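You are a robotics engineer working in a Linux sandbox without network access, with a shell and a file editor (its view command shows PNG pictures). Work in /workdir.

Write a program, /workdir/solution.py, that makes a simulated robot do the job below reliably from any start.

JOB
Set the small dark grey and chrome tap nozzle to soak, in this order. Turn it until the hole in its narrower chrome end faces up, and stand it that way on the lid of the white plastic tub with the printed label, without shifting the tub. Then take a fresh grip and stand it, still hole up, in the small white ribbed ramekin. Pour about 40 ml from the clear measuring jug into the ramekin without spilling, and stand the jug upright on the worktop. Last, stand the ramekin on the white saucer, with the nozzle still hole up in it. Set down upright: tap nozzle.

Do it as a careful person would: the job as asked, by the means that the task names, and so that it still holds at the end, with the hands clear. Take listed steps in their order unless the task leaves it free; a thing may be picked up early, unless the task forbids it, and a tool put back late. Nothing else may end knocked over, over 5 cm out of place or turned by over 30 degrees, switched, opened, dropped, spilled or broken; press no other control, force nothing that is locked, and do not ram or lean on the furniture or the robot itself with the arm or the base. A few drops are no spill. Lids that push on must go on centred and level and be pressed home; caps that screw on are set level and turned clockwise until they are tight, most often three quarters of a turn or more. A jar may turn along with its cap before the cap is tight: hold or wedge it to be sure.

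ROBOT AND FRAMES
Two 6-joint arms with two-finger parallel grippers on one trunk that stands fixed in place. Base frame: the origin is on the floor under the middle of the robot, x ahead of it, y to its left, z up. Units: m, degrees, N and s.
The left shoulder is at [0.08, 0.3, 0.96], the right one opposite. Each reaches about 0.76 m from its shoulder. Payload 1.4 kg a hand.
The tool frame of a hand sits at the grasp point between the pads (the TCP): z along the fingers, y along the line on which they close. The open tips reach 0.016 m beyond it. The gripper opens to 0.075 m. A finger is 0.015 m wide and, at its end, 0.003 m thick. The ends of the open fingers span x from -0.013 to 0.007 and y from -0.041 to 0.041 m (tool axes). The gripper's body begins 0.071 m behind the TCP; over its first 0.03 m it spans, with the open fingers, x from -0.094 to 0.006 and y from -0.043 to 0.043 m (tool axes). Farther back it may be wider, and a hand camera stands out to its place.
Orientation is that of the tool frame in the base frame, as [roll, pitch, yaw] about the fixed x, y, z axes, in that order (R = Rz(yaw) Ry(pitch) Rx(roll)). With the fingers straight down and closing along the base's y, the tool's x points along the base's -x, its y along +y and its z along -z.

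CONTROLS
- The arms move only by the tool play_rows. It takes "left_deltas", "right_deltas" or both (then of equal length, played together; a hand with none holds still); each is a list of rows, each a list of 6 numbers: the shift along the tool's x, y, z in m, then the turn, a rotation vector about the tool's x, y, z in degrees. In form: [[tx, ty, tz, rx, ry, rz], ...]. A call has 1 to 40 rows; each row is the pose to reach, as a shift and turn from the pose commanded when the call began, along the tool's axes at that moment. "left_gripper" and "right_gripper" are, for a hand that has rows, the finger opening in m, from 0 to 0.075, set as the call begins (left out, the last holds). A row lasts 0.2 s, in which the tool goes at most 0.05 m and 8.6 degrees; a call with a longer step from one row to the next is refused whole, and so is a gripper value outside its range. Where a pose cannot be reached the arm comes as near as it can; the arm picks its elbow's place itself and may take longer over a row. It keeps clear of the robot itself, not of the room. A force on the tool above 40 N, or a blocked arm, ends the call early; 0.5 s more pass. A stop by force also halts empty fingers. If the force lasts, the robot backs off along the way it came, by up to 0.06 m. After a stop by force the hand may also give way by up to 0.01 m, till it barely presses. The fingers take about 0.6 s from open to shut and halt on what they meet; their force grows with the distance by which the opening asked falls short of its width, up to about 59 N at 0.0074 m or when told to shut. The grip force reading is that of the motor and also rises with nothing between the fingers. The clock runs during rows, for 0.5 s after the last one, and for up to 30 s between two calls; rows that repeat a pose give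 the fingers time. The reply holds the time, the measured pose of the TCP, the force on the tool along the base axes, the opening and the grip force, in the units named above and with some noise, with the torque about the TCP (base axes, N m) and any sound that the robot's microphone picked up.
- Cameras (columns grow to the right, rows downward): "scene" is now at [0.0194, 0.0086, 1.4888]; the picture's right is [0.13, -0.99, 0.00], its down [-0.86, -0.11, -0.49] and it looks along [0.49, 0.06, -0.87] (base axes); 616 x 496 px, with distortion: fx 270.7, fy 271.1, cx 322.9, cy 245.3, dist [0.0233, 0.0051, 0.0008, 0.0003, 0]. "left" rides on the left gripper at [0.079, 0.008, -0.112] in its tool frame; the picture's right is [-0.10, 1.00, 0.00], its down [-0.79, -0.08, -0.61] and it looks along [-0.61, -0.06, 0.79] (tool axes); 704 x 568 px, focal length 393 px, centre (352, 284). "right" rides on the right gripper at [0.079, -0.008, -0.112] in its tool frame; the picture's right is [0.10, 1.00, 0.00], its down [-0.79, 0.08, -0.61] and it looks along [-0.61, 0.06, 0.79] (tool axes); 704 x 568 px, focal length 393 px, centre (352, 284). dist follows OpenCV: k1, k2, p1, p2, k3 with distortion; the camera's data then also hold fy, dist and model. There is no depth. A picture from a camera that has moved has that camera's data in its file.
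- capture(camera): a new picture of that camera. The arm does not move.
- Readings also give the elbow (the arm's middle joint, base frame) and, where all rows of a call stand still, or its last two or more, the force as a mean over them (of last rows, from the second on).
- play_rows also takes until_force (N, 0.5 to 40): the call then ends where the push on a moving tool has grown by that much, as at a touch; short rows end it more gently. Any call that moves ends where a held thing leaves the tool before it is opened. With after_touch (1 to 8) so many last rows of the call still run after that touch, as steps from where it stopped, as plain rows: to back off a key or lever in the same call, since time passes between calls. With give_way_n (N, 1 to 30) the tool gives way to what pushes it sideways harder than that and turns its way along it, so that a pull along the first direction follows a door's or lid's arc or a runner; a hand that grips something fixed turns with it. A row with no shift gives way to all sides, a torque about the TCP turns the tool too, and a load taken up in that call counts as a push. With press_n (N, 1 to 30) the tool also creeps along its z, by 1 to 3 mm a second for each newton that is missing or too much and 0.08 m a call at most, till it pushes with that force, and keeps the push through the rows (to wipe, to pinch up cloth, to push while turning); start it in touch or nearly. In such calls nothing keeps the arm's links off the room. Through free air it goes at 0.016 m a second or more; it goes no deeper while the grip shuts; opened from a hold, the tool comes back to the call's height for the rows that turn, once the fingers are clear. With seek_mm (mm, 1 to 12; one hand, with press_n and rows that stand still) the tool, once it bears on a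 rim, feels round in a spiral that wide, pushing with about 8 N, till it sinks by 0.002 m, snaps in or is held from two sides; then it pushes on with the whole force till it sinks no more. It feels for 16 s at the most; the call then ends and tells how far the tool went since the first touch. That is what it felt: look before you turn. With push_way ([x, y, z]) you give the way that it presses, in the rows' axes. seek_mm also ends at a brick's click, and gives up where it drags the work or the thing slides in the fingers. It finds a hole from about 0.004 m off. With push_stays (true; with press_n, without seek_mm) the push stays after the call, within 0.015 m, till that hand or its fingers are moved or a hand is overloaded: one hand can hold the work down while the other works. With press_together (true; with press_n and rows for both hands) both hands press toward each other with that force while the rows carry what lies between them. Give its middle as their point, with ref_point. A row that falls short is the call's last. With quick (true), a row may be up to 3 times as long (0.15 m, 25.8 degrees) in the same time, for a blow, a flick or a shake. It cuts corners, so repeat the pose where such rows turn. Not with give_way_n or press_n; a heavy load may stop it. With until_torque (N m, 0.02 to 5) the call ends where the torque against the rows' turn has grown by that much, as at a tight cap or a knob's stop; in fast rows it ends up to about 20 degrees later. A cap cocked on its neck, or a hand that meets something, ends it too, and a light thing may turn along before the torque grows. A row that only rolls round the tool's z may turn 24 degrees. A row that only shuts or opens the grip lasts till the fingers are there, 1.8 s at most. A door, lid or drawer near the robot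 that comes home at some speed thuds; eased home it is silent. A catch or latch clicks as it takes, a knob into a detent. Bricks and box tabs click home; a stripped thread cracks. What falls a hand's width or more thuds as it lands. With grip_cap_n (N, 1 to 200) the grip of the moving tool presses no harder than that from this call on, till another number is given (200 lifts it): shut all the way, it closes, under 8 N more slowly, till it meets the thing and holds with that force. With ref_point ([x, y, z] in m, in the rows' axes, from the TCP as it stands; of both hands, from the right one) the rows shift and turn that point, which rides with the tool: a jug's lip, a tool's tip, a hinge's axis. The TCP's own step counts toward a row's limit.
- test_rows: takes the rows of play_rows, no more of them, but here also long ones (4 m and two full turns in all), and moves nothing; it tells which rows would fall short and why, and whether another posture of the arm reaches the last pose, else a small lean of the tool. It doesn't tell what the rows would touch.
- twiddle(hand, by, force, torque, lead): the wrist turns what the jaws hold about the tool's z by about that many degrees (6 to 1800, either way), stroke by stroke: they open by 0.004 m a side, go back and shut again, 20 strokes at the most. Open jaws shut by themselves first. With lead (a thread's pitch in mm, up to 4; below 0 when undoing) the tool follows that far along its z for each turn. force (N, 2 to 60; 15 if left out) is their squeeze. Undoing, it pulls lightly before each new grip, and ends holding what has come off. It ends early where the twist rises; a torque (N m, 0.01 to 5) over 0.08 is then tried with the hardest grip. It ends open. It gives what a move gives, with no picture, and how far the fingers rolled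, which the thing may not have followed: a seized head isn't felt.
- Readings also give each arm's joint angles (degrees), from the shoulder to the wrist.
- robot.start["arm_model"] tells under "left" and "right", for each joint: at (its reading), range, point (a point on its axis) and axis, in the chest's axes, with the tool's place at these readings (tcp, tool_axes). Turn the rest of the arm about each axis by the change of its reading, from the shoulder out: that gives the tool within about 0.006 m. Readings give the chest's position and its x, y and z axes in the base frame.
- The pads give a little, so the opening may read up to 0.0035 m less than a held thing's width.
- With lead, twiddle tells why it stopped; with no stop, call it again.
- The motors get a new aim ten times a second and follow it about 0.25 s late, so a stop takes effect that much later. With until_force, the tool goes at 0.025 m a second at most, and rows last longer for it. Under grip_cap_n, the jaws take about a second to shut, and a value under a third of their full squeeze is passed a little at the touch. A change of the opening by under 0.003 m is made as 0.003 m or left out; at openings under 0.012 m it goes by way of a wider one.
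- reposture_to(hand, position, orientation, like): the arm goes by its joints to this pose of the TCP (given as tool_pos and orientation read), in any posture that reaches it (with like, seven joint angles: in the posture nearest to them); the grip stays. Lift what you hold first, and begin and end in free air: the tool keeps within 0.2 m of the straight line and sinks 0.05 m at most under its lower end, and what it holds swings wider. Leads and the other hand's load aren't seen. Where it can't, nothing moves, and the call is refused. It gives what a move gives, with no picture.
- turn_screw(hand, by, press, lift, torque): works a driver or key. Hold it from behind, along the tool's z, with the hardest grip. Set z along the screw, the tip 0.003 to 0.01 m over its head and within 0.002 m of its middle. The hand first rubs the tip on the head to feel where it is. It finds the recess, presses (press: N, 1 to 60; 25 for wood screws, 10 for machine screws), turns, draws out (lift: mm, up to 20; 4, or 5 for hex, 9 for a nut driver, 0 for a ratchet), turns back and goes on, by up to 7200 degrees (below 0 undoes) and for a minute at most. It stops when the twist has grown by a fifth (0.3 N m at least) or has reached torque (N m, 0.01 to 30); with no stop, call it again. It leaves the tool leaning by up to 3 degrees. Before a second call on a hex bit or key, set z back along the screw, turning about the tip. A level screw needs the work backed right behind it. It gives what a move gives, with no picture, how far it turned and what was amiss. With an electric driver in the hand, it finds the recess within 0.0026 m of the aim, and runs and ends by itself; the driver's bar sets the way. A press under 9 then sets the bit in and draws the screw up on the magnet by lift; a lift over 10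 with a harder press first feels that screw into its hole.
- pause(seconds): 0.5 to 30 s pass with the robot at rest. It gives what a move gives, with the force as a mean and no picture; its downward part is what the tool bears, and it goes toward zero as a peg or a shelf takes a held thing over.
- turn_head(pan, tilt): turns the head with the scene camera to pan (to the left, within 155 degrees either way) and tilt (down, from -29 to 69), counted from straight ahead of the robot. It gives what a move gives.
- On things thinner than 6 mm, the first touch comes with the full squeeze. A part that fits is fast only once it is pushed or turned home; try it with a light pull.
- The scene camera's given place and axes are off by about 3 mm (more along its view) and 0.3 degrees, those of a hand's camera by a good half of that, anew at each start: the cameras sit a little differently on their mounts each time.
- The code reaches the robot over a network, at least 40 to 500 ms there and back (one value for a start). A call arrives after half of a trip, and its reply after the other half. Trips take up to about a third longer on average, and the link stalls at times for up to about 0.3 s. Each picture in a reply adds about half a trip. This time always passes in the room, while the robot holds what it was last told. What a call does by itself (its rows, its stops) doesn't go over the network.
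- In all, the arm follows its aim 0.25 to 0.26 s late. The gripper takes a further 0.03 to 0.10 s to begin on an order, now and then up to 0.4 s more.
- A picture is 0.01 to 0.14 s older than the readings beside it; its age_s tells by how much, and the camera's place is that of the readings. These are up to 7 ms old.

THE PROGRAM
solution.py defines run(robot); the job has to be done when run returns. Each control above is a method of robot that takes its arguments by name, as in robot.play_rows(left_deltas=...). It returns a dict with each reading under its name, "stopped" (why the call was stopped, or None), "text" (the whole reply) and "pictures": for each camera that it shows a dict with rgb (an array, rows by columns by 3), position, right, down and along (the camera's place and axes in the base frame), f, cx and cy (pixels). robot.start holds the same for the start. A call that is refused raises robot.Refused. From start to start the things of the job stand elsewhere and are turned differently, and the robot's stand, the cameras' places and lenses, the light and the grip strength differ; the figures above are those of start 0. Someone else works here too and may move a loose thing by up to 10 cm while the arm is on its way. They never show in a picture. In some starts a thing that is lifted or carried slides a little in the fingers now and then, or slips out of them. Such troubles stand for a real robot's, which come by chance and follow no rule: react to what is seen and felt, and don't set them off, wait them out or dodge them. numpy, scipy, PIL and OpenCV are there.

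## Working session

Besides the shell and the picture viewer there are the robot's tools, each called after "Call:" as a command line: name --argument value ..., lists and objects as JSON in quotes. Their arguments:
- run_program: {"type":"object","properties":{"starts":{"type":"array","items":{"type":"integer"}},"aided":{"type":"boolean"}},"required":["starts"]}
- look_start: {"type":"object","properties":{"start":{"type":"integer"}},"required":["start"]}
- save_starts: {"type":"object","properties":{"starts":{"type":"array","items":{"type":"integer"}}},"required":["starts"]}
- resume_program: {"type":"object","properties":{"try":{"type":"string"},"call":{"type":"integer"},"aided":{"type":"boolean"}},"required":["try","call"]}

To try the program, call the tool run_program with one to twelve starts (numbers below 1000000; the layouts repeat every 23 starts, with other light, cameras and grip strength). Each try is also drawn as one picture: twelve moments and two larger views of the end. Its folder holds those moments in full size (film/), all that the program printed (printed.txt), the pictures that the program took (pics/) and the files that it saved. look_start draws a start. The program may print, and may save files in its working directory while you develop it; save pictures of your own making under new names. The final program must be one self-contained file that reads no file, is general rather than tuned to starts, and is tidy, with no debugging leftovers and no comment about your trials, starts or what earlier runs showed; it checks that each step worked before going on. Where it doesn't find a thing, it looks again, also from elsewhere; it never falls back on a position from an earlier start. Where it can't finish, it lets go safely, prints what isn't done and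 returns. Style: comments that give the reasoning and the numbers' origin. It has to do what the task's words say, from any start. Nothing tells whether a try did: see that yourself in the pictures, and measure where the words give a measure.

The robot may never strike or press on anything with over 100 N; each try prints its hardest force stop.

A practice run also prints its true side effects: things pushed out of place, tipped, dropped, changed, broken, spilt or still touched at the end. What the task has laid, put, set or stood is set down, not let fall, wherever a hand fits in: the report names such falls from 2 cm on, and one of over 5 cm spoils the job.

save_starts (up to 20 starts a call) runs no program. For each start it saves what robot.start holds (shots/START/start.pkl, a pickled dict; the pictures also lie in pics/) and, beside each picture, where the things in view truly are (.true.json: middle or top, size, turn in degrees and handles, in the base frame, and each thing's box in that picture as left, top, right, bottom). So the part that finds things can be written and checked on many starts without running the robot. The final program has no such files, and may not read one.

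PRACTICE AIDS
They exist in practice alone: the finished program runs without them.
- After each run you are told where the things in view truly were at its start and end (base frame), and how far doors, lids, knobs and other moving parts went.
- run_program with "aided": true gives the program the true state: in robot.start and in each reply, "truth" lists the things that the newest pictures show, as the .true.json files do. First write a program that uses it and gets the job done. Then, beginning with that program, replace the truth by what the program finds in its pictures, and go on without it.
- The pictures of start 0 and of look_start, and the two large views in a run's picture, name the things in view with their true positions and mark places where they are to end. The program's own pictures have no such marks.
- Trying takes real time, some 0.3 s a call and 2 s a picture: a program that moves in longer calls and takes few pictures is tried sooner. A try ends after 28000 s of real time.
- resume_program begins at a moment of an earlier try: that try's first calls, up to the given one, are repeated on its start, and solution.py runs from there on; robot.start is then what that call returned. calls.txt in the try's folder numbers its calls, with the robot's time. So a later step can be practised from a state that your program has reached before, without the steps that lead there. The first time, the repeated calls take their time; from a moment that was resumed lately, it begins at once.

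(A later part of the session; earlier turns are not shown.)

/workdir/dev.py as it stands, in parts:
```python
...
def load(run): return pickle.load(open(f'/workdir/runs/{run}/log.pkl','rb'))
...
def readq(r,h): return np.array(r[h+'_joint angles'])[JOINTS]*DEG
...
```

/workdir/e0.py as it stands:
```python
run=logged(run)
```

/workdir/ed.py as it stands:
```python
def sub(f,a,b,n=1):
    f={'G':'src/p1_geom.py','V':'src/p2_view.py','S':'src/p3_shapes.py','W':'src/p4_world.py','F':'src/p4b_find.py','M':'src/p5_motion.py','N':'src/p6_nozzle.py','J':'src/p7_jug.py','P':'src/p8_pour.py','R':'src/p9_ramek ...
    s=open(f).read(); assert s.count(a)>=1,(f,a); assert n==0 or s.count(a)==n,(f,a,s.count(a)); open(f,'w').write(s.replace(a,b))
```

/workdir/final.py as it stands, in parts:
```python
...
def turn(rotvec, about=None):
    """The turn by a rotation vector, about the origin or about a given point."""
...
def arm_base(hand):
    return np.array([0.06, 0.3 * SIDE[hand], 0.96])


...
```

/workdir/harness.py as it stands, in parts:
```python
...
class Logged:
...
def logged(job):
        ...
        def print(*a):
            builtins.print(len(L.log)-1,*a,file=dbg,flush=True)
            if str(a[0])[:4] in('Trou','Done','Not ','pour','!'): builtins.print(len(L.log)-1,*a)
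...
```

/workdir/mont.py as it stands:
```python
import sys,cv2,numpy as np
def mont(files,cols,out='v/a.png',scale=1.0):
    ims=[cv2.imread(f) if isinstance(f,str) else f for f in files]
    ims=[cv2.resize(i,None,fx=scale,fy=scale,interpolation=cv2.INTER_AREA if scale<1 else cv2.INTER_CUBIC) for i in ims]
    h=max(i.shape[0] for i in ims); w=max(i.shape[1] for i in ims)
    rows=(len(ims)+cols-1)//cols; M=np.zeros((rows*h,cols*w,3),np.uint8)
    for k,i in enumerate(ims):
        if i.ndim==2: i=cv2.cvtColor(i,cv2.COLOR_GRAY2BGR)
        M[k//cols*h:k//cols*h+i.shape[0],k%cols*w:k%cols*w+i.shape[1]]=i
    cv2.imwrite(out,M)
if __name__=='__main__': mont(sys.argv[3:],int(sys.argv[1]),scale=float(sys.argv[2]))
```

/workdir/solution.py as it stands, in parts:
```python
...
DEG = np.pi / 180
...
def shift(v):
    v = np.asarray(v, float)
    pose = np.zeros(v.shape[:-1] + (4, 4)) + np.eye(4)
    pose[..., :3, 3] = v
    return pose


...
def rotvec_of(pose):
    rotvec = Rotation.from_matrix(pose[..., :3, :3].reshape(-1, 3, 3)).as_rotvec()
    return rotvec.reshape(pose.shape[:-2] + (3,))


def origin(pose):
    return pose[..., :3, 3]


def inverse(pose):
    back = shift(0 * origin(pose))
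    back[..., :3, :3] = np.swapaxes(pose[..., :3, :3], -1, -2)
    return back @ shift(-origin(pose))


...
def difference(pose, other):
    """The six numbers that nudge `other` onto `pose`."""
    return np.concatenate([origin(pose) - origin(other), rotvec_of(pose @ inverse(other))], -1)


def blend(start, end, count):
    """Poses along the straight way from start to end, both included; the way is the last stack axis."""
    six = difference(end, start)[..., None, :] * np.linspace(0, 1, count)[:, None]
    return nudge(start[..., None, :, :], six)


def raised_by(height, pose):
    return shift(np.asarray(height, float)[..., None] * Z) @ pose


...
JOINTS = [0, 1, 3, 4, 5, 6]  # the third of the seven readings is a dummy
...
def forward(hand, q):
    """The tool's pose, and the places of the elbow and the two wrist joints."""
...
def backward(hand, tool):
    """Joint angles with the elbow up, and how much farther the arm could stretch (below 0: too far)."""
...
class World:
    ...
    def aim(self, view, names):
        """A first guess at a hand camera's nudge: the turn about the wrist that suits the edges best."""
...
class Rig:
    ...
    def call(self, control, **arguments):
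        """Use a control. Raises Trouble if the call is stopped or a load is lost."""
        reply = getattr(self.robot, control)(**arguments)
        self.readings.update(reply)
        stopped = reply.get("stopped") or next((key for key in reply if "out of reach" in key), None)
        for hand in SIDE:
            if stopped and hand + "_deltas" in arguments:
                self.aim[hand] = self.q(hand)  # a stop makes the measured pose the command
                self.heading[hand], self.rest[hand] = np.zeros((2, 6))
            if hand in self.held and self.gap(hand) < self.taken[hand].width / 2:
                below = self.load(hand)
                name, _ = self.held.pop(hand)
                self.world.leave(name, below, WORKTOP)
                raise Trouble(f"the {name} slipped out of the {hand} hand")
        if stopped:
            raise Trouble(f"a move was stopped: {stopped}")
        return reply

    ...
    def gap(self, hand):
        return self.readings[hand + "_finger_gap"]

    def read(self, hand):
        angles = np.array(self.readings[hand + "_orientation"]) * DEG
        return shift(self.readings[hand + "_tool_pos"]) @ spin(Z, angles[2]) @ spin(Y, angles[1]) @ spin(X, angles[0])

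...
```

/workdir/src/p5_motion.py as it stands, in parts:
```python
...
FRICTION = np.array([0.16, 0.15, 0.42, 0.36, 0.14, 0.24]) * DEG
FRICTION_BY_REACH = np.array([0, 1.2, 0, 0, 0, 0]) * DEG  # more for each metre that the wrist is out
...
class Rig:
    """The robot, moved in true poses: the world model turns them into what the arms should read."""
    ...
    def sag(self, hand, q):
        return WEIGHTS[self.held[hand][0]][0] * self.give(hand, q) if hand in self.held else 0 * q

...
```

```bash
cd /workdir; cat > e61.py <<'E'
def job(L):
    h='right'; R=dict(L.start)
    def rep(tag,A,r):
        q=np.array(r[h+'_joint angles'])[JOINTS]*DEG; d=difference(A,forward(h,q)[0])
        print('!',tag,'trail',(d[:3]*1e3).round(0),round(np.linalg.norm(d[:3])*1e3),'rot',round(np.linalg.norm(d[3:])/DEG,1),'dq',((backward(h,A)[0]-q)/DEG).round(1),'z',r[h+'_tool_pos'][2],r[h+'_force'],r['stopped'] and r['stopped'][:70])
        return q
    A=forward(h,np.array(R[h+'_joint angles'])[JOINTS]*DEG)[0]
    def move(tag,B,n):
        nonlocal A
        rows=blend(A,B,n+1)[1:]; d=inverse(A)@rows
        r=L.play_rows(right_deltas=np.hstack([origin(d),rotvec_of(d)/DEG]).tolist())
        if r['stopped']:
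            B=rows[int(r['stopped'].split()[3])-1]
        q=rep(tag,B,r); A=forward(h,q)[0] if r['stopped'] else B
        return r
    rep('start',A,{**R,'stopped':None})
    def joint(dq): return forward(h,backward(h,A)[0]+np.array(dq)*DEG)[0]
    move('up40',raised_by(.04,A),10)
    move('wrist',joint([0,0,0,-3,0,0]),5)
    for k in range(3): move('up8',raised_by(.008,A),4)
    move('up30',raised_by(.03,A),8)
    move('elbow',joint([0,-1.5,1.5,0,0,0]),6)
    move('up20',raised_by(.02,A),20)
    move('back',shift([-.015,-.015,0])@A,6)
    move('up20',raised_by(.02,A),5)
run=logged(job)
E
cat src/p*.py harness.py e61.py > solution.py
```

```text
(no output)
```

Call:
resume_program --try "040_start165" --call 227

```text
start 165: the program ran to its end; ended at 543 s after 10 calls; force stops 0; side effects: ramekin is still touched; picture: runs/045_start165/film.png
truly, at the start (base frame, m): tap nozzle middle [0.555, -0.302, 0.876], turned 159.0 degrees; tub lid middle [0.443, -0.069, 0.936], turned -71.0 degrees; ramekin top [0.549, 0.118, 0.858], turned 86.0 degrees; measuring jug middle [0.474, 0.292, 0.922], turned -33.0 degrees; ramekin middle [0.549, 0.118, 0.873], turned 86.0 degrees; right worktop top [0.72, -0.15, 0.85], turned -90.0 degrees; used saucer top [0.655, -0.065, 0.856], turned 111.0 degrees; noodle bowl middle [0.55, -0.3, 0.892], turned -90.0 degrees; scouring paste tub middle [0.443, -0.069, 0.896], turned -71.0 degrees; teaspoon middle [0.685, 0.205, 0.857], turned -68.0 degrees; top drawer middle [0.674, 0.25, 0.734], slid to 0.0 (shut 0.0, open 0.575); left food cupboard door middle [0.429, -0.251, 0.486], turned to 0.0 degrees (shut 0.0, open 108.0); saucer middle [0.655, -0.065, 0.86], turned 111.0 degrees; tumbler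 middle [0.715, 0.325, 0.896], turned -90.0 degrees; mug middle [0.695, 0.42, 0.897], turned 145.0 degrees
truly, at the end (base frame, m): tap nozzle middle [0.526, 0.105, 1.035], turned -55.0 degrees; tub lid middle [0.443, -0.069, 0.936], turned -71.0 degrees; ramekin top [0.521, 0.102, 1.006], turned 87.0 degrees; measuring jug middle [0.466, 0.311, 0.922], turned 68.0 degrees; ramekin middle [0.522, 0.101, 1.021], turned 87.0 degrees; scouring paste tub middle [0.443, -0.069, 0.896], turned -71.0 degrees; teaspoon middle [0.685, 0.205, 0.857], turned -68.0 degrees; saucer middle [0.655, -0.065, 0.86], turned 111.0 degrees; tumbler middle [0.715, 0.325, 0.896], turned -90.0 degrees; top drawer middle [0.674, 0.25, 0.734], slid to 0.0 (shut 0.0, open 0.575); mug middle [0.695, 0.42, 0.897], turned 145.0 degrees
truly, parts that move: top drawer slides from 0 (shut) to 575 (open) mm: 0 at the start, 0 to 0 on the way, 0 at the end; left food cupboard door turns from 0 (shut) to 108 (open) degrees: 0 at the start, 0 to 0 on the way, 0 at the end; second drawer slides from 0 (shut) to 575 (open) mm: 0 at the start, 0 to 0 on the way, 0 at the end
0 ! start trail [0. 0. 0.] 0 rot 0.0 dq [-0.  0. -0. -0. -0.  0.] z 0.928 [-0.9, -0.8, -1.2] None
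1 ! up40 trail [ 3.  3. 20.] 21 rot 1.8 dq [-0.  -0.7 -2.1  1.  -0.   0. ] z 0.9472 [-1.4, -1.1, -4.8] None
2 ! wrist trail [ 3.  1. 17.] 17 rot 1.8 dq [-0.1 -0.7 -1.2  0.1 -0.   0.1] z 0.9611 [5.7, 4.1, -1.9] None
3 ! up8 trail [ 3.  3. 25.] 25 rot 2.2 dq [-0.  -0.7 -2.9  1.4 -0.   0.1] z 0.9603 [-0.9, -1.2, -6.2] None
4 ! up8 trail [ 3.  3. 26.] 27 rot 2.3 dq [-0.  -0.6 -3.3  1.6 -0.   0.1] z 0.9677 [-0.9, -2.0, -4.5] None
5 ! up8 trail [ 4.  2. 24.] 25 rot 2.1 dq [-0.1 -0.3 -3.5  1.7 -0.   0.1] z 0.9774 [-1.9, -2.3, -5.1] None
6 ! up30 trail [5. 3. 8.] 9 rot 0.5 dq [-0.1  1.9 -4.7  2.3 -0.   0.1] z 1.0237 [-5.1, -5.7, -5.3] None
7 ! elbow trail [ 2.  2. 16.] 16 rot 1.3 dq [-0.   0.3 -3.2  1.6 -0.   0.1] z 1.0208 [6.2, 5.3, -0.7] None
8 ! up20 trail [4. 4. 7.] 10 rot 0.6 dq [-0.   2.6 -6.   2.8 -0.   0.1] z 1.0496 [-7.7, -6.6, -7.4] None
9 ! back trail [ 4.  3. 24.] 24 rot 2.6 dq [-0.1  0.1 -3.8  1.  -0.1 -0. ] z 1.0325 [7.2, 6.8, -0.1] None
10 ! up20 trail [ 5.  4. 11.] 13 rot 0.7 dq [-0.1  2.4 -6.1  3.  -0.2 -0. ] z 1.0656 [-3.8, -3.1, -6.2] None
```

```bash
cd /workdir; cat > t112.py <<'E'
from dev import *
log=load('045_start165')[0]; h='right'
q0=readq(log[0][2],h); A0=forward(h,q0)[0]; A=A0; seq=[]
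for n,kw,r in log[1:]:
    d=np.array(kw['right_deltas'][-1]); A=A@shift(d[:3])@turn(d[3:]*DEG); seq.append((A,readq(r,h)))
rig=Rig.__new__(Rig); rig.held={h:('ramekin',inverse(A0)@shift(origin(A0)+[.035,-.035,-.04]))}
reach=np.linalg.norm((forward(h,q0)[1][2]-arm_base(h))[:2]); fr=FRICTION+FRICTION_BY_REACH*reach
print('sag',rig.sag(h,q0)/DEG,'fr',fr/DEG)
for name,lead in (('none',0*q0),('sag',rig.sag(h,q0)),('sag-fr',rig.sag(h,q0)+fr*np.array([0,1,1,1,0,0]))):
    C0=forward(h,q0+lead)[0]; print(name,(origin(C0)-origin(A0))*1e3); prev=q0
    for A,q in seq:
        C=C0@inverse(A0)@A
        print('   excess lead',((backward(h,C)[0]-q-rig.sag(h,q))/DEG).round(1),'moved',((q-prev)/DEG).round(1),round(np.linalg.norm(origin(C)-origin(forward(h,q)[0]))*1e3)); prev=q
E
python t112.py
```

```text
sag [ 0.     -0.8838 -0.609  -2.0295  0.1914 -0.4953] fr [0.16   0.7762 0.42   0.36   0.14   0.24  ]
none [0. 0. 0.]
   excess lead [ 0.   0.1 -1.5  3.  -0.2  0.5] moved [ 0.  -0.5 -4.9  7.2  0.   0. ] 21
   excess lead [-0.1  0.1 -0.5  2.2 -0.2  0.6] moved [ 0.1  0.  -0.9 -2.1  0.  -0.1] 17
   excess lead [ 0.   0.2 -2.3  3.4 -0.2  0.6] moved [-0.1 -0.1  0.   0.5  0.   0. ] 25
   excess lead [ 0.   0.3 -2.7  3.7 -0.2  0.6] moved [ 0.  -0.1 -1.4  1.6  0.   0. ] 27
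   excess lead [-0.1  0.6 -2.9  3.8 -0.2  0.6] moved [ 0.1 -0.2 -1.8  1.8  0.   0. ] 25
   excess lead [-0.1  2.8 -4.1  4.5 -0.2  0.6] moved [ 0.  -0.8 -8.1  7.3  0.   0. ] 9
   excess lead [ 0.   1.2 -2.6  3.7 -0.2  0.6] moved [-0.1  0.1  0.   0.7  0.   0. ] 16
   excess lead [ 0.   3.5 -5.4  4.9 -0.2  0.6] moved [ 0.  -0.1 -5.9  5.3  0.   0. ] 10
   excess lead [-0.1  1.  -3.2  3.1 -0.3  0.5] moved [ 0.1 -5.9 12.4 -4.5  0.1  0.1] 24
   excess lead [-0.1  3.2 -5.5  5.1 -0.4  0.5] moved [ 0.  -0.4 -5.5  4.   0.1  0. ] 13
sag [ 6.6371  5.1867 20.5714]
   excess lead [ 0.  -1.2 -1.3  0.6  0.   0. ] moved [ 0.  -0.5 -4.9  7.2  0.   0. ] 42
   excess lead [-0.1 -1.2 -0.3 -0.2  0.   0.1] moved [ 0.1  0.  -0.9 -2.1  0.  -0.1] 39
   excess lead [ 0.1 -1.3 -1.9  1.   0.   0.1] moved [-0.1 -0.1  0.   0.5  0.   0. ] 47
   excess lead [ 0.1 -1.2 -2.1  1.1  0.   0.1] moved [ 0.  -0.1 -1.4  1.6  0.   0. ] 48
   excess lead [-0.  -1.1 -2.1  1.1  0.   0.1] moved [ 0.1 -0.2 -1.8  1.8  0.   0. ] 46
   excess lead [-0.   0.5 -2.3  1.3  0.1  0.2] moved [ 0.  -0.8 -8.1  7.3  0.   0. ] 29
   excess lead [ 0.1 -1.1 -0.7  0.5  0.1  0.2] moved [-0.1  0.1  0.   0.7  0.   0. ] 37
   excess lead [ 0.1  0.5 -2.2  1.1  0.1  0.2] moved [ 0.  -0.1 -5.9  5.3  0.   0. ] 29
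   excess lead [-0.  -1.5 -0.8 -0.3 -0.   0. ] moved [ 0.1 -5.9 12.4 -4.5  0.1  0.1] 43
   excess lead [ 0.   0.2 -2.1  1.3 -0.1  0.1] moved [ 0.  -0.4 -5.5  4.   0.1  0. ] 31
sag-fr [4.7008 3.2972 7.7914]
   excess lead [ 0.  -0.3 -1.   1.   0.   0. ] moved [ 0.  -0.5 -4.9  7.2  0.   0. ] 29
   excess lead [-0.1 -0.3 -0.1  0.2  0.   0.1] moved [ 0.1  0.  -0.9 -2.1  0.  -0.1] 26
   excess lead [ 0.1 -0.4 -1.7  1.4  0.   0.1] moved [-0.1 -0.1  0.   0.5  0.   0. ] 34
   excess lead [ 0.1 -0.3 -1.9  1.6  0.   0.1] moved [ 0.  -0.1 -1.4  1.6  0.   0. ] 35
   excess lead [-0.  -0.1 -2.   1.6  0.   0.1] moved [ 0.1 -0.2 -1.8  1.8  0.   0. ] 33
   excess lead [-0.   1.5 -2.3  1.9  0.1  0.2] moved [ 0.  -0.8 -8.1  7.3  0.   0. ] 17
   excess lead [ 0.1 -0.1 -0.7  1.1  0.1  0.2] moved [-0.1  0.1  0.   0.7  0.   0. ] 24
   excess lead [ 0.1  1.7 -2.4  1.8  0.1  0.2] moved [ 0.  -0.1 -5.9  5.3  0.   0. ] 17
   excess lead [-0.  -0.4 -1.   0.3 -0.   0. ] moved [ 0.1 -5.9 12.4 -4.5  0.1  0.1] 31
   excess lead [ 0.   1.4 -2.5  2.  -0.1  0.1] moved [ 0.  -0.4 -5.5  4.   0.1  0. ] 19
```

```bash
cd /workdir; cp -r src bak/src11; cat > x.py <<'E'
from ed import *
sub('M','''            if stopped and hand + "_deltas" in arguments:
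                self.aim[hand] = self.q(hand)  # a stop makes the measured pose the command
                self.heading[hand], self.rest[hand] = np.zeros((2, 6))
            if hand in self.held and self.gap(hand) < self.taken[hand].width / 2:
''','''            lost = hand in self.held and self.gap(hand) < self.taken[hand].width / 2
            if stopped and hand + "_deltas" in arguments:
                # A stop makes the measured pose the command, and a load then drags the arm below that.
                self.aim[hand] = self.q(hand) + (0 if lost else self.sag(hand, self.q(hand)))
                self.heading[hand], self.rest[hand] = np.zeros((2, 6))
            if lost:
''')
E
python x.py; cat src/p*.py harness.py e0.py > solution.py; python -c "import ast;ast.parse(open('solution.py').read())"
```

```text
(no output)
```

Call:
run_program --starts '[165,188,174,175,176,177,178,179]'

```text
start 165: the program ran to its end; ended at 687 s after 305 calls; force stops 0; side effects: none; picture: runs/046_start165/film.png
truly, at the start (base frame, m): tap nozzle middle [0.555, -0.302, 0.876], turned 159.0 degrees; tub lid middle [0.443, -0.069, 0.936], turned -71.0 degrees; ramekin top [0.549, 0.118, 0.858], turned 86.0 degrees; measuring jug middle [0.474, 0.292, 0.922], turned -33.0 degrees; ramekin middle [0.549, 0.118, 0.873], turned 86.0 degrees; right worktop top [0.72, -0.15, 0.85], turned -90.0 degrees; used saucer top [0.655, -0.065, 0.856], turned 111.0 degrees; noodle bowl middle [0.55, -0.3, 0.892], turned -90.0 degrees; scouring paste tub middle [0.443, -0.069, 0.896], turned -71.0 degrees; teaspoon middle [0.685, 0.205, 0.857], turned -68.0 degrees; top drawer middle [0.674, 0.25, 0.734], slid to 0.0 (shut 0.0, open 0.575); left food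 cupboard door middle [0.429, -0.251, 0.486], turned to 0.0 degrees (shut 0.0, open 108.0); saucer middle [0.655, -0.065, 0.86], turned 111.0 degrees; tumbler middle [0.715, 0.325, 0.896], turned -90.0 degrees; mug middle [0.695, 0.42, 0.897], turned 145.0 degrees
truly, at the end (base frame, m): tap nozzle middle [0.659, -0.065, 0.893], turned -48.0 degrees; tub lid middle [0.443, -0.069, 0.936], turned -71.0 degrees; ramekin top [0.654, -0.064, 0.864], turned 95.0 degrees; measuring jug middle [0.467, 0.311, 0.922], turned 67.0 degrees; ramekin middle [0.654, -0.064, 0.879], turned 95.0 degrees; right worktop top [0.72, -0.15, 0.85], turned -90.0 degrees; used saucer top [0.655, -0.065, 0.856], turned 111.0 degrees
truly, parts that move: top drawer slides from 0 (shut) to 575 (open) mm: 0 at the start, 0 to 0 on the way, 0 at the end; left food cupboard door turns from 0 (shut) to 108 (open) degrees: 0 at the start, 0 to 0 on the way, 0 at the end; kettle switch turns from 0 (shut) to 14 (open) degrees: 0 at the start, 0 to 0 on the way, 0 at the end; kettle lid turns from 0 (shut) to 82 (open) degrees: -0 at the start, -0 to -0 on the way, -0 at the end; kitchen scale tare button slides from 0 (shut) to 2 (open) mm: -0 at the start, -0 to -0 on the way, -0 at the end; second drawer slides from 0 (shut) to 575 (open) mm: 0 at the start, 0 to 0 on the way, 0 at the end
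214 poured 42.04800000000005 
228 Trouble (stand the ramekin on the saucer): a move was stopped: stopped in row 24 (right hand): the arm was blocked; the commanded pose is now the measured one.
230 Trouble in letting go: a move was stopped: stopped in row 7 (right hand): the arm was blocked; the commanded pose is now the measured one.
235 Trouble in letting go: a move was stopped: stopped in row 7 (right hand): the arm was blocked; the commanded pose is now the measured one.
241 Trouble in letting go: a move was stopped: stopped in row 5 (right hand): the arm was blocked; the commanded pose is now the measured one.
241 Trouble (stand the ramekin on the saucer): a hand is still full.
245 Trouble in letting go: a move was stopped: stopped in row 7 (right hand): the arm was blocked; the commanded pose is now the measured one.
252 Trouble in letting go: a move was stopped: stopped in row 5 (right hand): the arm was blocked; the commanded pose is now the measured one.
260 Trouble in letting go: a move was stopped: stopped in row 5 (right hand): the arm was blocked; the commanded pose is now the measured one.
260 Trouble (stand the ramekin on the saucer): a hand is still full.
305 Done: the nozzle soaks hole up in the ramekin on the saucer, in about 42 ml.

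start 188: the program ran to its end; ended at 981 s after 367 calls; force stops 0; side effects: none; picture: runs/046_start188/film.png
truly, at the start (base frame, m): tap nozzle middle [0.555, -0.302, 0.876], turned 159.0 degrees; tub lid middle [0.443, -0.069, 0.936], turned -71.0 degrees; ramekin top [0.549, 0.118, 0.858], turned 86.0 degrees; measuring jug middle [0.474, 0.292, 0.922], turned -33.0 degrees; ramekin middle [0.549, 0.118, 0.873], turned 86.0 degrees; right worktop top [0.72, -0.15, 0.85], turned -90.0 degrees; used saucer top [0.655, -0.065, 0.856], turned 111.0 degrees; noodle bowl middle [0.55, -0.3, 0.892], turned -90.0 degrees; scouring paste tub middle [0.443, -0.069, 0.896], turned -71.0 degrees; teaspoon middle [0.685, 0.205, 0.857], turned -68.0 degrees; top drawer middle [0.674, 0.25, 0.734], slid to 0.0 (shut 0.0, open 0.575); left food cupboard door middle [0.429, -0.251, 0.486], turned to 0.0 degrees (shut 0.0, open 108.0); saucer middle [0.655, -0.065, 0.86], turned 111.0 degrees; tumbler middle [0.715, 0.325, 0.896], turned -90.0 degrees; mug middle [0.695, 0.42, 0.897], turned 145.0 degrees
truly, at the end (base frame, m): tap nozzle middle [0.66, -0.051, 0.896], turned -81.0 degrees; tub lid middle [0.443, -0.069, 0.936], turned -71.0 degrees; ramekin top [0.663, -0.067, 0.867], turned 54.0 degrees; measuring jug middle [0.468, 0.313, 0.922], turned 69.0 degrees; ramekin middle [0.662, -0.067, 0.882], turned 54.0 degrees; right worktop top [0.72, -0.15, 0.85], turned -90.0 degrees; used saucer top [0.655, -0.065, 0.856], turned 111.0 degrees
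truly, parts that move: top drawer slides from 0 (shut) to 575 (open) mm: 0 at the start, 0 to 0 on the way, 0 at the end; left food cupboard door turns from 0 (shut) to 108 (open) degrees: 0 at the start, 0 to 0 on the way, 0 at the end; kettle switch turns from 0 (shut) to 14 (open) degrees: 0 at the start, 0 to 0 on the way, 0 at the end; kettle lid turns from 0 (shut) to 82 (open) degrees: -0 at the start, -0 to -0 on the way, -0 at the end; kitchen scale tare button slides from 0 (shut) to 2 (open) mm: -0 at the start, -0 to -0 on the way, -0 at the end; second drawer slides from 0 (shut) to 575 (open) mm: 0 at the start, 0 to 0 on the way, 0 at the end; electric pot heat dial turns from 210 (shut) to 0 (open) degrees: 210 at the start, 210 to 210 on the way, 210 at the end
211 poured 39.16800000000005 
231 Trouble (stand the ramekin on the saucer): the ramekin slipped out of the right hand.
258 Trouble (stand the ramekin on the saucer): a move was stopped: stopped in row 5 (right hand): the arm was blocked; the commanded pose is now the measured one.
362 Trouble (check the result): can't find the nozzle.
367 Done: the nozzle soaks hole up in the ramekin on the saucer, in about 39 ml.

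start 174: the program ran to its end; ended at 532 s after 243 calls; force stops 0; side effects: none; picture: runs/046_start174/film.png
truly, at the start (base frame, m): tap nozzle middle [0.555, -0.302, 0.876], turned 159.0 degrees; tub lid middle [0.494, -0.118, 0.936], turned 167.0 degrees; ramekin top [0.546, 0.066, 0.858], turned -178.0 degrees; measuring jug middle [0.476, 0.331, 0.922], turned 161.0 degrees; ramekin middle [0.546, 0.066, 0.873], turned -178.0 degrees; right worktop top [0.72, -0.15, 0.85], turned -90.0 degrees; used saucer top [0.68, 0.0, 0.856], turned -90.0 degrees; noodle bowl middle [0.55, -0.3, 0.892], turned -90.0 degrees; scouring paste tub middle [0.494, -0.118, 0.896], turned 167.0 degrees; teaspoon middle [0.685, 0.205, 0.857], turned -68.0 degrees; top drawer middle [0.674, 0.25, 0.734], slid to 0.0 (shut 0.0, open 0.575); left food cupboard door middle [0.429, -0.251, 0.486], turned to 0.0 degrees (shut 0.0, open 108.0); tumbler middle [0.715, 0.325, 0.896], turned -90.0 degrees; mug middle [0.695, 0.42, 0.897], turned 145.0 degrees
truly, at the end (base frame, m): tap nozzle middle [0.692, -0.013, 0.896], turned -42.0 degrees; tub lid middle [0.494, -0.118, 0.936], turned 167.0 degrees; ramekin top [0.685, 0.001, 0.867], turned -173.0 degrees; measuring jug middle [0.472, 0.333, 0.922], turned 160.0 degrees; ramekin middle [0.684, 0.001, 0.882], turned -173.0 degrees; right worktop top [0.72, -0.15, 0.85], turned -90.0 degrees; used saucer top [0.68, 0.0, 0.856], turned -90.0 degrees
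truly, parts that move: top drawer slides from 0 (shut) to 575 (open) mm: 0 at the start, 0 to 0 on the way, 0 at the end; left food cupboard door turns from 0 (shut) to 108 (open) degrees: 0 at the start, 0 to 0 on the way, 0 at the end; kettle switch turns from 0 (shut) to 14 (open) degrees: 0 at the start, 0 to 0 on the way, 0 at the end; kettle lid turns from 0 (shut) to 82 (open) degrees: -0 at the start, -0 to -0 on the way, -0 at the end; kitchen scale tare button slides from 0 (shut) to 2 (open) mm: -0 at the start, -0 to -0 on the way, -0 at the end; second drawer slides from 0 (shut) to 575 (open) mm: 0 at the start, 0 to 0 on the way, 0 at the end
72 Trouble (stand the nozzle in the ramekin): the nozzle slipped out of the right hand.
208 poured 38.20800000000005 
243 Done: the nozzle soaks hole up in the ramekin on the saucer, in about 38 ml.

start 175: the program ran to its end; ended at 614 s after 285 calls; force stops 0; side effects: none; picture: runs/046_start175/film.png
truly, at the start (base frame, m): tap nozzle middle [0.555, -0.352, 0.876], turned 159.0 degrees; tub lid middle [0.486, -0.092, 0.936], turned 33.0 degrees; ramekin top [0.485, 0.031, 0.858], turned 94.0 degrees; measuring jug middle [0.489, 0.195, 0.922], turned -165.0 degrees; ramekin middle [0.485, 0.031, 0.873], turned 94.0 degrees; right worktop top [0.72, -0.2, 0.85], turned -90.0 degrees; used saucer top [0.677, -0.099, 0.856], turned 175.0 degrees; noodle bowl middle [0.55, -0.35, 0.892], turned -90.0 degrees; scouring paste tub middle [0.486, -0.092, 0.896], turned 33.0 degrees; mug middle [0.695, 0.37, 0.897], turned 145.0 degrees; tumbler middle [0.715, 0.275, 0.896], turned -90.0 degrees; top drawer middle [0.674, 0.2, 0.734], slid to 0.0 (shut 0.0, open 0.575); left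 food cupboard door middle [0.429, -0.301, 0.486], turned to 0.0 degrees (shut 0.0, open 108.0); teaspoon middle [0.685, 0.155, 0.857], turned -68.0 degrees; sink plug middle [0.688, 0.483, 0.865], turned -90.0 degrees; saucer middle [0.677, -0.099, 0.86], turned 175.0 degrees
truly, at the end (base frame, m): tap nozzle middle [0.681, -0.107, 0.893], turned -6.0 degrees; tub lid middle [0.486, -0.092, 0.936], turned 33.0 degrees; ramekin top [0.677, -0.1, 0.864], turned 137.0 degrees; measuring jug middle [0.493, 0.22, 0.922], turned 114.0 degrees; ramekin middle [0.677, -0.1, 0.879], turned 137.0 degrees; right worktop top [0.72, -0.2, 0.85], turned -90.0 degrees; used saucer top [0.677, -0.099, 0.856], turned 175.0 degrees
truly, parts that move: top drawer slides from 0 (shut) to 575 (open) mm: 0 at the start, 0 to 0 on the way, 0 at the end; left food cupboard door turns from 0 (shut) to 108 (open) degrees: 0 at the start, 0 to 0 on the way, 0 at the end; kettle switch turns from 0 (shut) to 14 (open) degrees: 0 at the start, 0 to 0 on the way, 0 at the end; kettle lid turns from 0 (shut) to 82 (open) degrees: -0 at the start, -0 to -0 on the way, -0 at the end; kitchen scale tare button slides from 0 (shut) to 2 (open) mm: -0 at the start, -0 to -0 on the way, -0 at the end; electric pot heat dial turns from 210 (shut) to 0 (open) degrees: 210 at the start, 210 to 210 on the way, 210 at the end; second drawer slides from 0 (shut) to 575 (open) mm: 0 at the start, 0 to 0 on the way, 0 at the end
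49 Trouble (stand the nozzle hole up on the tub's lid): the right arm can't reach where it has to.
254 poured 37.24800000000005 
285 Done: the nozzle soaks hole up in the ramekin on the saucer, in about 37 ml.

start 176: the program ran to its end; ended at 595 s after 242 calls; force stops 0; side effects: none; picture: runs/046_start176/film.png
truly, at the start (base frame, m): tap nozzle middle [0.555, -0.302, 0.876], turned 159.0 degrees; tub lid middle [0.464, -0.105, 0.936], turned -8.0 degrees; ramekin top [0.457, 0.028, 0.858], turned -131.0 degrees; measuring jug middle [0.477, 0.241, 0.922], turned 166.0 degrees; ramekin middle [0.457, 0.028, 0.873], turned -131.0 degrees; right worktop top [0.72, -0.15, 0.85], turned -90.0 degrees; used saucer top [0.699, -0.094, 0.856], turned -102.0 degrees; noodle bowl middle [0.55, -0.3, 0.892], turned -90.0 degrees; scouring paste tub middle [0.464, -0.105, 0.896], turned -8.0 degrees; mug middle [0.695, 0.42, 0.897], turned 145.0 degrees; sink plug middle [0.688, 0.533, 0.865], turned -90.0 degrees; tumbler middle [0.715, 0.325, 0.896], turned -90.0 degrees; top drawer middle [0.674, 0.25, 0.734], slid to 0.0 (shut 0.0, open 0.575); teaspoon middle [0.685, 0.205, 0.857], turned -68.0 degrees; left food cupboard door middle [0.429, -0.251, 0.486], turned to 0.0 degrees (shut 0.0, open 108.0); second drawer middle [0.674, 0.25, 0.6], slid to 0.0 (shut 0.0, open 0.575)
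truly, at the end (base frame, m): tap nozzle middle [0.701, -0.098, 0.895], turned -52.0 degrees; tub lid middle [0.464, -0.105, 0.936], turned -8.0 degrees; ramekin top [0.703, -0.095, 0.866], turned -124.0 degrees; measuring jug middle [0.485, 0.251, 0.922], turned 92.0 degrees; ramekin middle [0.702, -0.095, 0.881], turned -124.0 degrees; right worktop top [0.72, -0.15, 0.85], turned -90.0 degrees; used saucer top [0.699, -0.094, 0.856], turned -102.0 degrees
truly, parts that move: top drawer slides from 0 (shut) to 575 (open) mm: 0 at the start, 0 to 0 on the way, 0 at the end; left food cupboard door turns from 0 (shut) to 108 (open) degrees: 0 at the start, 0 to 0 on the way, 0 at the end; second drawer slides from 0 (shut) to 575 (open) mm: 0 at the start, 0 to 0 on the way, 0 at the end; kettle switch turns from 0 (shut) to 14 (open) degrees: 0 at the start, 0 to 0 on the way, 0 at the end; kettle lid turns from 0 (shut) to 82 (open) degrees: -0 at the start, -0 to -0 on the way, -0 at the end; kitchen scale tare button slides from 0 (shut) to 2 (open) mm: -0 at the start, -0 to -0 on the way, -0 at the end
209 poured 43.00800000000005 
242 Done: the nozzle soaks hole up in the ramekin on the saucer, in about 43 ml.

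start 177: the program ran to its end; ended at 502 s after 235 calls; force stops 0; side effects: none; picture: runs/046_start177/film.png
truly, at the start (base frame, m): tap nozzle middle [0.555, -0.202, 0.876], turned 159.0 degrees; tub lid middle [0.457, -0.028, 0.936], turned 160.0 degrees; ramekin top [0.508, 0.109, 0.858], turned 105.0 degrees; measuring jug middle [0.479, 0.277, 0.922], turned 106.0 degrees; ramekin middle [0.508, 0.109, 0.873], turned 105.0 degrees; right worktop top [0.72, -0.05, 0.85], turned -90.0 degrees; used saucer top [0.672, 0.0, 0.856], turned -15.0 degrees; noodle bowl middle [0.55, -0.2, 0.892], turned -90.0 degrees; scouring paste tub middle [0.457, -0.028, 0.896], turned 160.0 degrees; rice bowl middle [0.52, -0.61, 0.884], turned -90.0 degrees; teaspoon middle [0.685, 0.305, 0.857], turned -68.0 degrees; top drawer middle [0.674, 0.35, 0.734], slid to 0.0 (shut 0.0, open 0.575); tumbler middle [0.715, 0.425, 0.896], turned -90.0 degrees; left food cupboard door middle [0.429, -0.151, 0.486], turned to 0.0 degrees (shut 0.0, open 108.0)
truly, at the end (base frame, m): tap nozzle middle [0.677, 0.004, 0.896], turned -56.0 degrees; tub lid middle [0.457, -0.028, 0.936], turned 160.0 degrees; ramekin top [0.678, 0.001, 0.867], turned 112.0 degrees; measuring jug middle [0.479, 0.277, 0.922], turned 109.0 degrees; ramekin middle [0.677, 0.001, 0.882], turned 112.0 degrees; right worktop top [0.72, -0.05, 0.85], turned -90.0 degrees; used saucer top [0.672, 0.0, 0.856], turned -15.0 degrees
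truly, parts that move: top drawer slides from 0 (shut) to 575 (open) mm: 0 at the start, 0 to 0 on the way, 0 at the end; left food cupboard door turns from 0 (shut) to 108 (open) degrees: 0 at the start, 0 to 0 on the way, 0 at the end; kettle switch turns from 0 (shut) to 14 (open) degrees: 0 at the start, 0 to 0 on the way, 0 at the end; kettle lid turns from 0 (shut) to 82 (open) degrees: -0 at the start, -0 to -0 on the way, -0 at the end; kitchen scale tare button slides from 0 (shut) to 2 (open) mm: -0 at the start, -0 to -0 on the way, -0 at the end; second drawer slides from 0 (shut) to 575 (open) mm: 0 at the start, 0 to 0 on the way, 0 at the end
200 poured 35.328000000000046 
235 Done: the nozzle soaks hole up in the ramekin on the saucer, in about 35 ml.

start 178: the program ran to its end; ended at 679 s after 259 calls; force stops 0; side effects: none; picture: runs/046_start178/film.png
truly, at the start (base frame, m): tap nozzle middle [0.555, -0.302, 0.876], turned 159.0 degrees; tub lid middle [0.534, -0.132, 0.936], turned -153.0 degrees; ramekin top [0.423, 0.042, 0.858], turned 169.0 degrees; measuring jug middle [0.531, 0.289, 0.922], turned -89.0 degrees; ramekin middle [0.423, 0.042, 0.873], turned 169.0 degrees; right worktop top [0.72, -0.15, 0.85], turned -90.0 degrees; used saucer top [0.709, -0.055, 0.856], turned 4.0 degrees; noodle bowl middle [0.55, -0.3, 0.892], turned -90.0 degrees; scouring paste tub middle [0.534, -0.132, 0.896], turned -153.0 degrees; top drawer middle [0.674, 0.25, 0.734], slid to 0.0 (shut 0.0, open 0.575); teaspoon middle [0.685, 0.205, 0.857], turned -68.0 degrees; tumbler middle [0.715, 0.325, 0.896], turned -90.0 degrees; mug middle [0.695, 0.42, 0.897], turned 145.0 degrees; left food cupboard door middle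 [0.429, -0.251, 0.486], turned to 0.0 degrees (shut 0.0, open 108.0); sink plug middle [0.688, 0.533, 0.865], turned -90.0 degrees
truly, at the end (base frame, m): tap nozzle middle [0.71, -0.059, 0.893], turned -58.0 degrees; tub lid middle [0.531, -0.134, 0.936], turned -151.0 degrees; ramekin top [0.71, -0.057, 0.864], turned 171.0 degrees; measuring jug middle [0.508, 0.307, 0.922], turned 160.0 degrees; ramekin middle [0.71, -0.057, 0.879], turned 171.0 degrees; right worktop top [0.72, -0.15, 0.85], turned -90.0 degrees; used saucer top [0.709, -0.056, 0.856], turned 4.0 degrees
truly, parts that move: top drawer slides from 0 (shut) to 575 (open) mm: 0 at the start, 0 to 0 on the way, 0 at the end; left food cupboard door turns from 0 (shut) to 108 (open) degrees: 0 at the start, 0 to 0 on the way, 0 at the end; kettle switch turns from 0 (shut) to 14 (open) degrees: 0 at the start, 0 to 0 on the way, 0 at the end; kitchen scale tare button slides from 0 (shut) to 2 (open) mm: -0 at the start, -0 to -0 on the way, -0 at the end; kettle lid turns from 0 (shut) to 82 (open) degrees: -0 at the start, -0 to -0 on the way, -0 at the end; second drawer slides from 0 (shut) to 575 (open) mm: 0 at the start, 0 to 0 on the way, 0 at the end
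221 poured 43.00800000000005 
259 Done: the nozzle soaks hole up in the ramekin on the saucer, in about 43 ml.

start 179: the program ran to its end; ended at 534 s after 245 calls; force stops 0; side effects: none; picture: runs/046_start179/film.png
truly, at the start (base frame, m): tap nozzle middle [0.505, -0.302, 0.876], turned 159.0 degrees; tub lid middle [0.438, -0.095, 0.936], turned -34.0 degrees; ramekin top [0.491, 0.096, 0.858], turned -85.0 degrees; measuring jug middle [0.431, 0.349, 0.922], turned 124.0 degrees; ramekin middle [0.491, 0.096, 0.873], turned -85.0 degrees; right worktop top [0.67, -0.15, 0.85], turned -90.0 degrees; used saucer top [0.63, 0.0, 0.856], turned -90.0 degrees; teaspoon middle [0.635, 0.205, 0.857], turned -68.0 degrees; noodle bowl middle [0.5, -0.3, 0.892], turned -90.0 degrees; top drawer middle [0.624, 0.25, 0.734], slid to 0.0 (shut 0.0, open 0.575); tumbler middle [0.665, 0.325, 0.896], turned -90.0 degrees; scouring paste tub middle [0.438, -0.095, 0.896], turned -34.0 degrees; saucer middle [0.63, 0.0, 0.86], turned -90.0 degrees; mug middle [0.645, 0.42, 0.897], turned 145.0 degrees; second drawer middle [0.624, 0.25, 0.6], slid to 0.0 (shut 0.0, open 0.575); draining tray middle [0.878, 0.26, 0.856], turned -90.0 degrees
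truly, at the end (base frame, m): tap nozzle middle [0.63, -0.004, 0.893], turned 156.0 degrees; tub lid middle [0.438, -0.095, 0.936], turned -34.0 degrees; ramekin top [0.63, -0.001, 0.864], turned -79.0 degrees; measuring jug middle [0.436, 0.355, 0.922], turned 118.0 degrees; ramekin middle [0.63, -0.001, 0.879], turned -79.0 degrees; right worktop top [0.67, -0.15, 0.85], turned -90.0 degrees; used saucer top [0.63, 0.0, 0.856], turned -90.0 degrees
truly, parts that move: top drawer slides from 0 (shut) to 575 (open) mm: 0 at the start, 0 to 0 on the way, 0 at the end; second drawer slides from 0 (shut) to 575 (open) mm: 0 at the start, 0 to 0 on the way, 0 at the end; left food cupboard door turns from 0 (shut) to 108 (open) degrees: 0 at the start, 0 to 0 on the way, 0 at the end; kettle switch turns from 0 (shut) to 14 (open) degrees: 0 at the start, 0 to 0 on the way, 0 at the end; kettle lid turns from 0 (shut) to 82 (open) degrees: -0 at the start, -0 to -0 on the way, -0 at the end; kitchen scale tare button slides from 0 (shut) to 2 (open) mm: -0 at the start, -0 to -0 on the way, -0 at the end; electric pot heat dial turns from 210 (shut) to 0 (open) degrees: 210 at the start, 210 to 210 on the way, 210 at the end
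37 Trouble (stand the nozzle hole up on the tub's lid): the nozzle slipped out of the right hand.
210 poured 45.888000000000055 
245 Done: the nozzle soaks hole up in the ramekin on the saucer, in about 46 ml.
```

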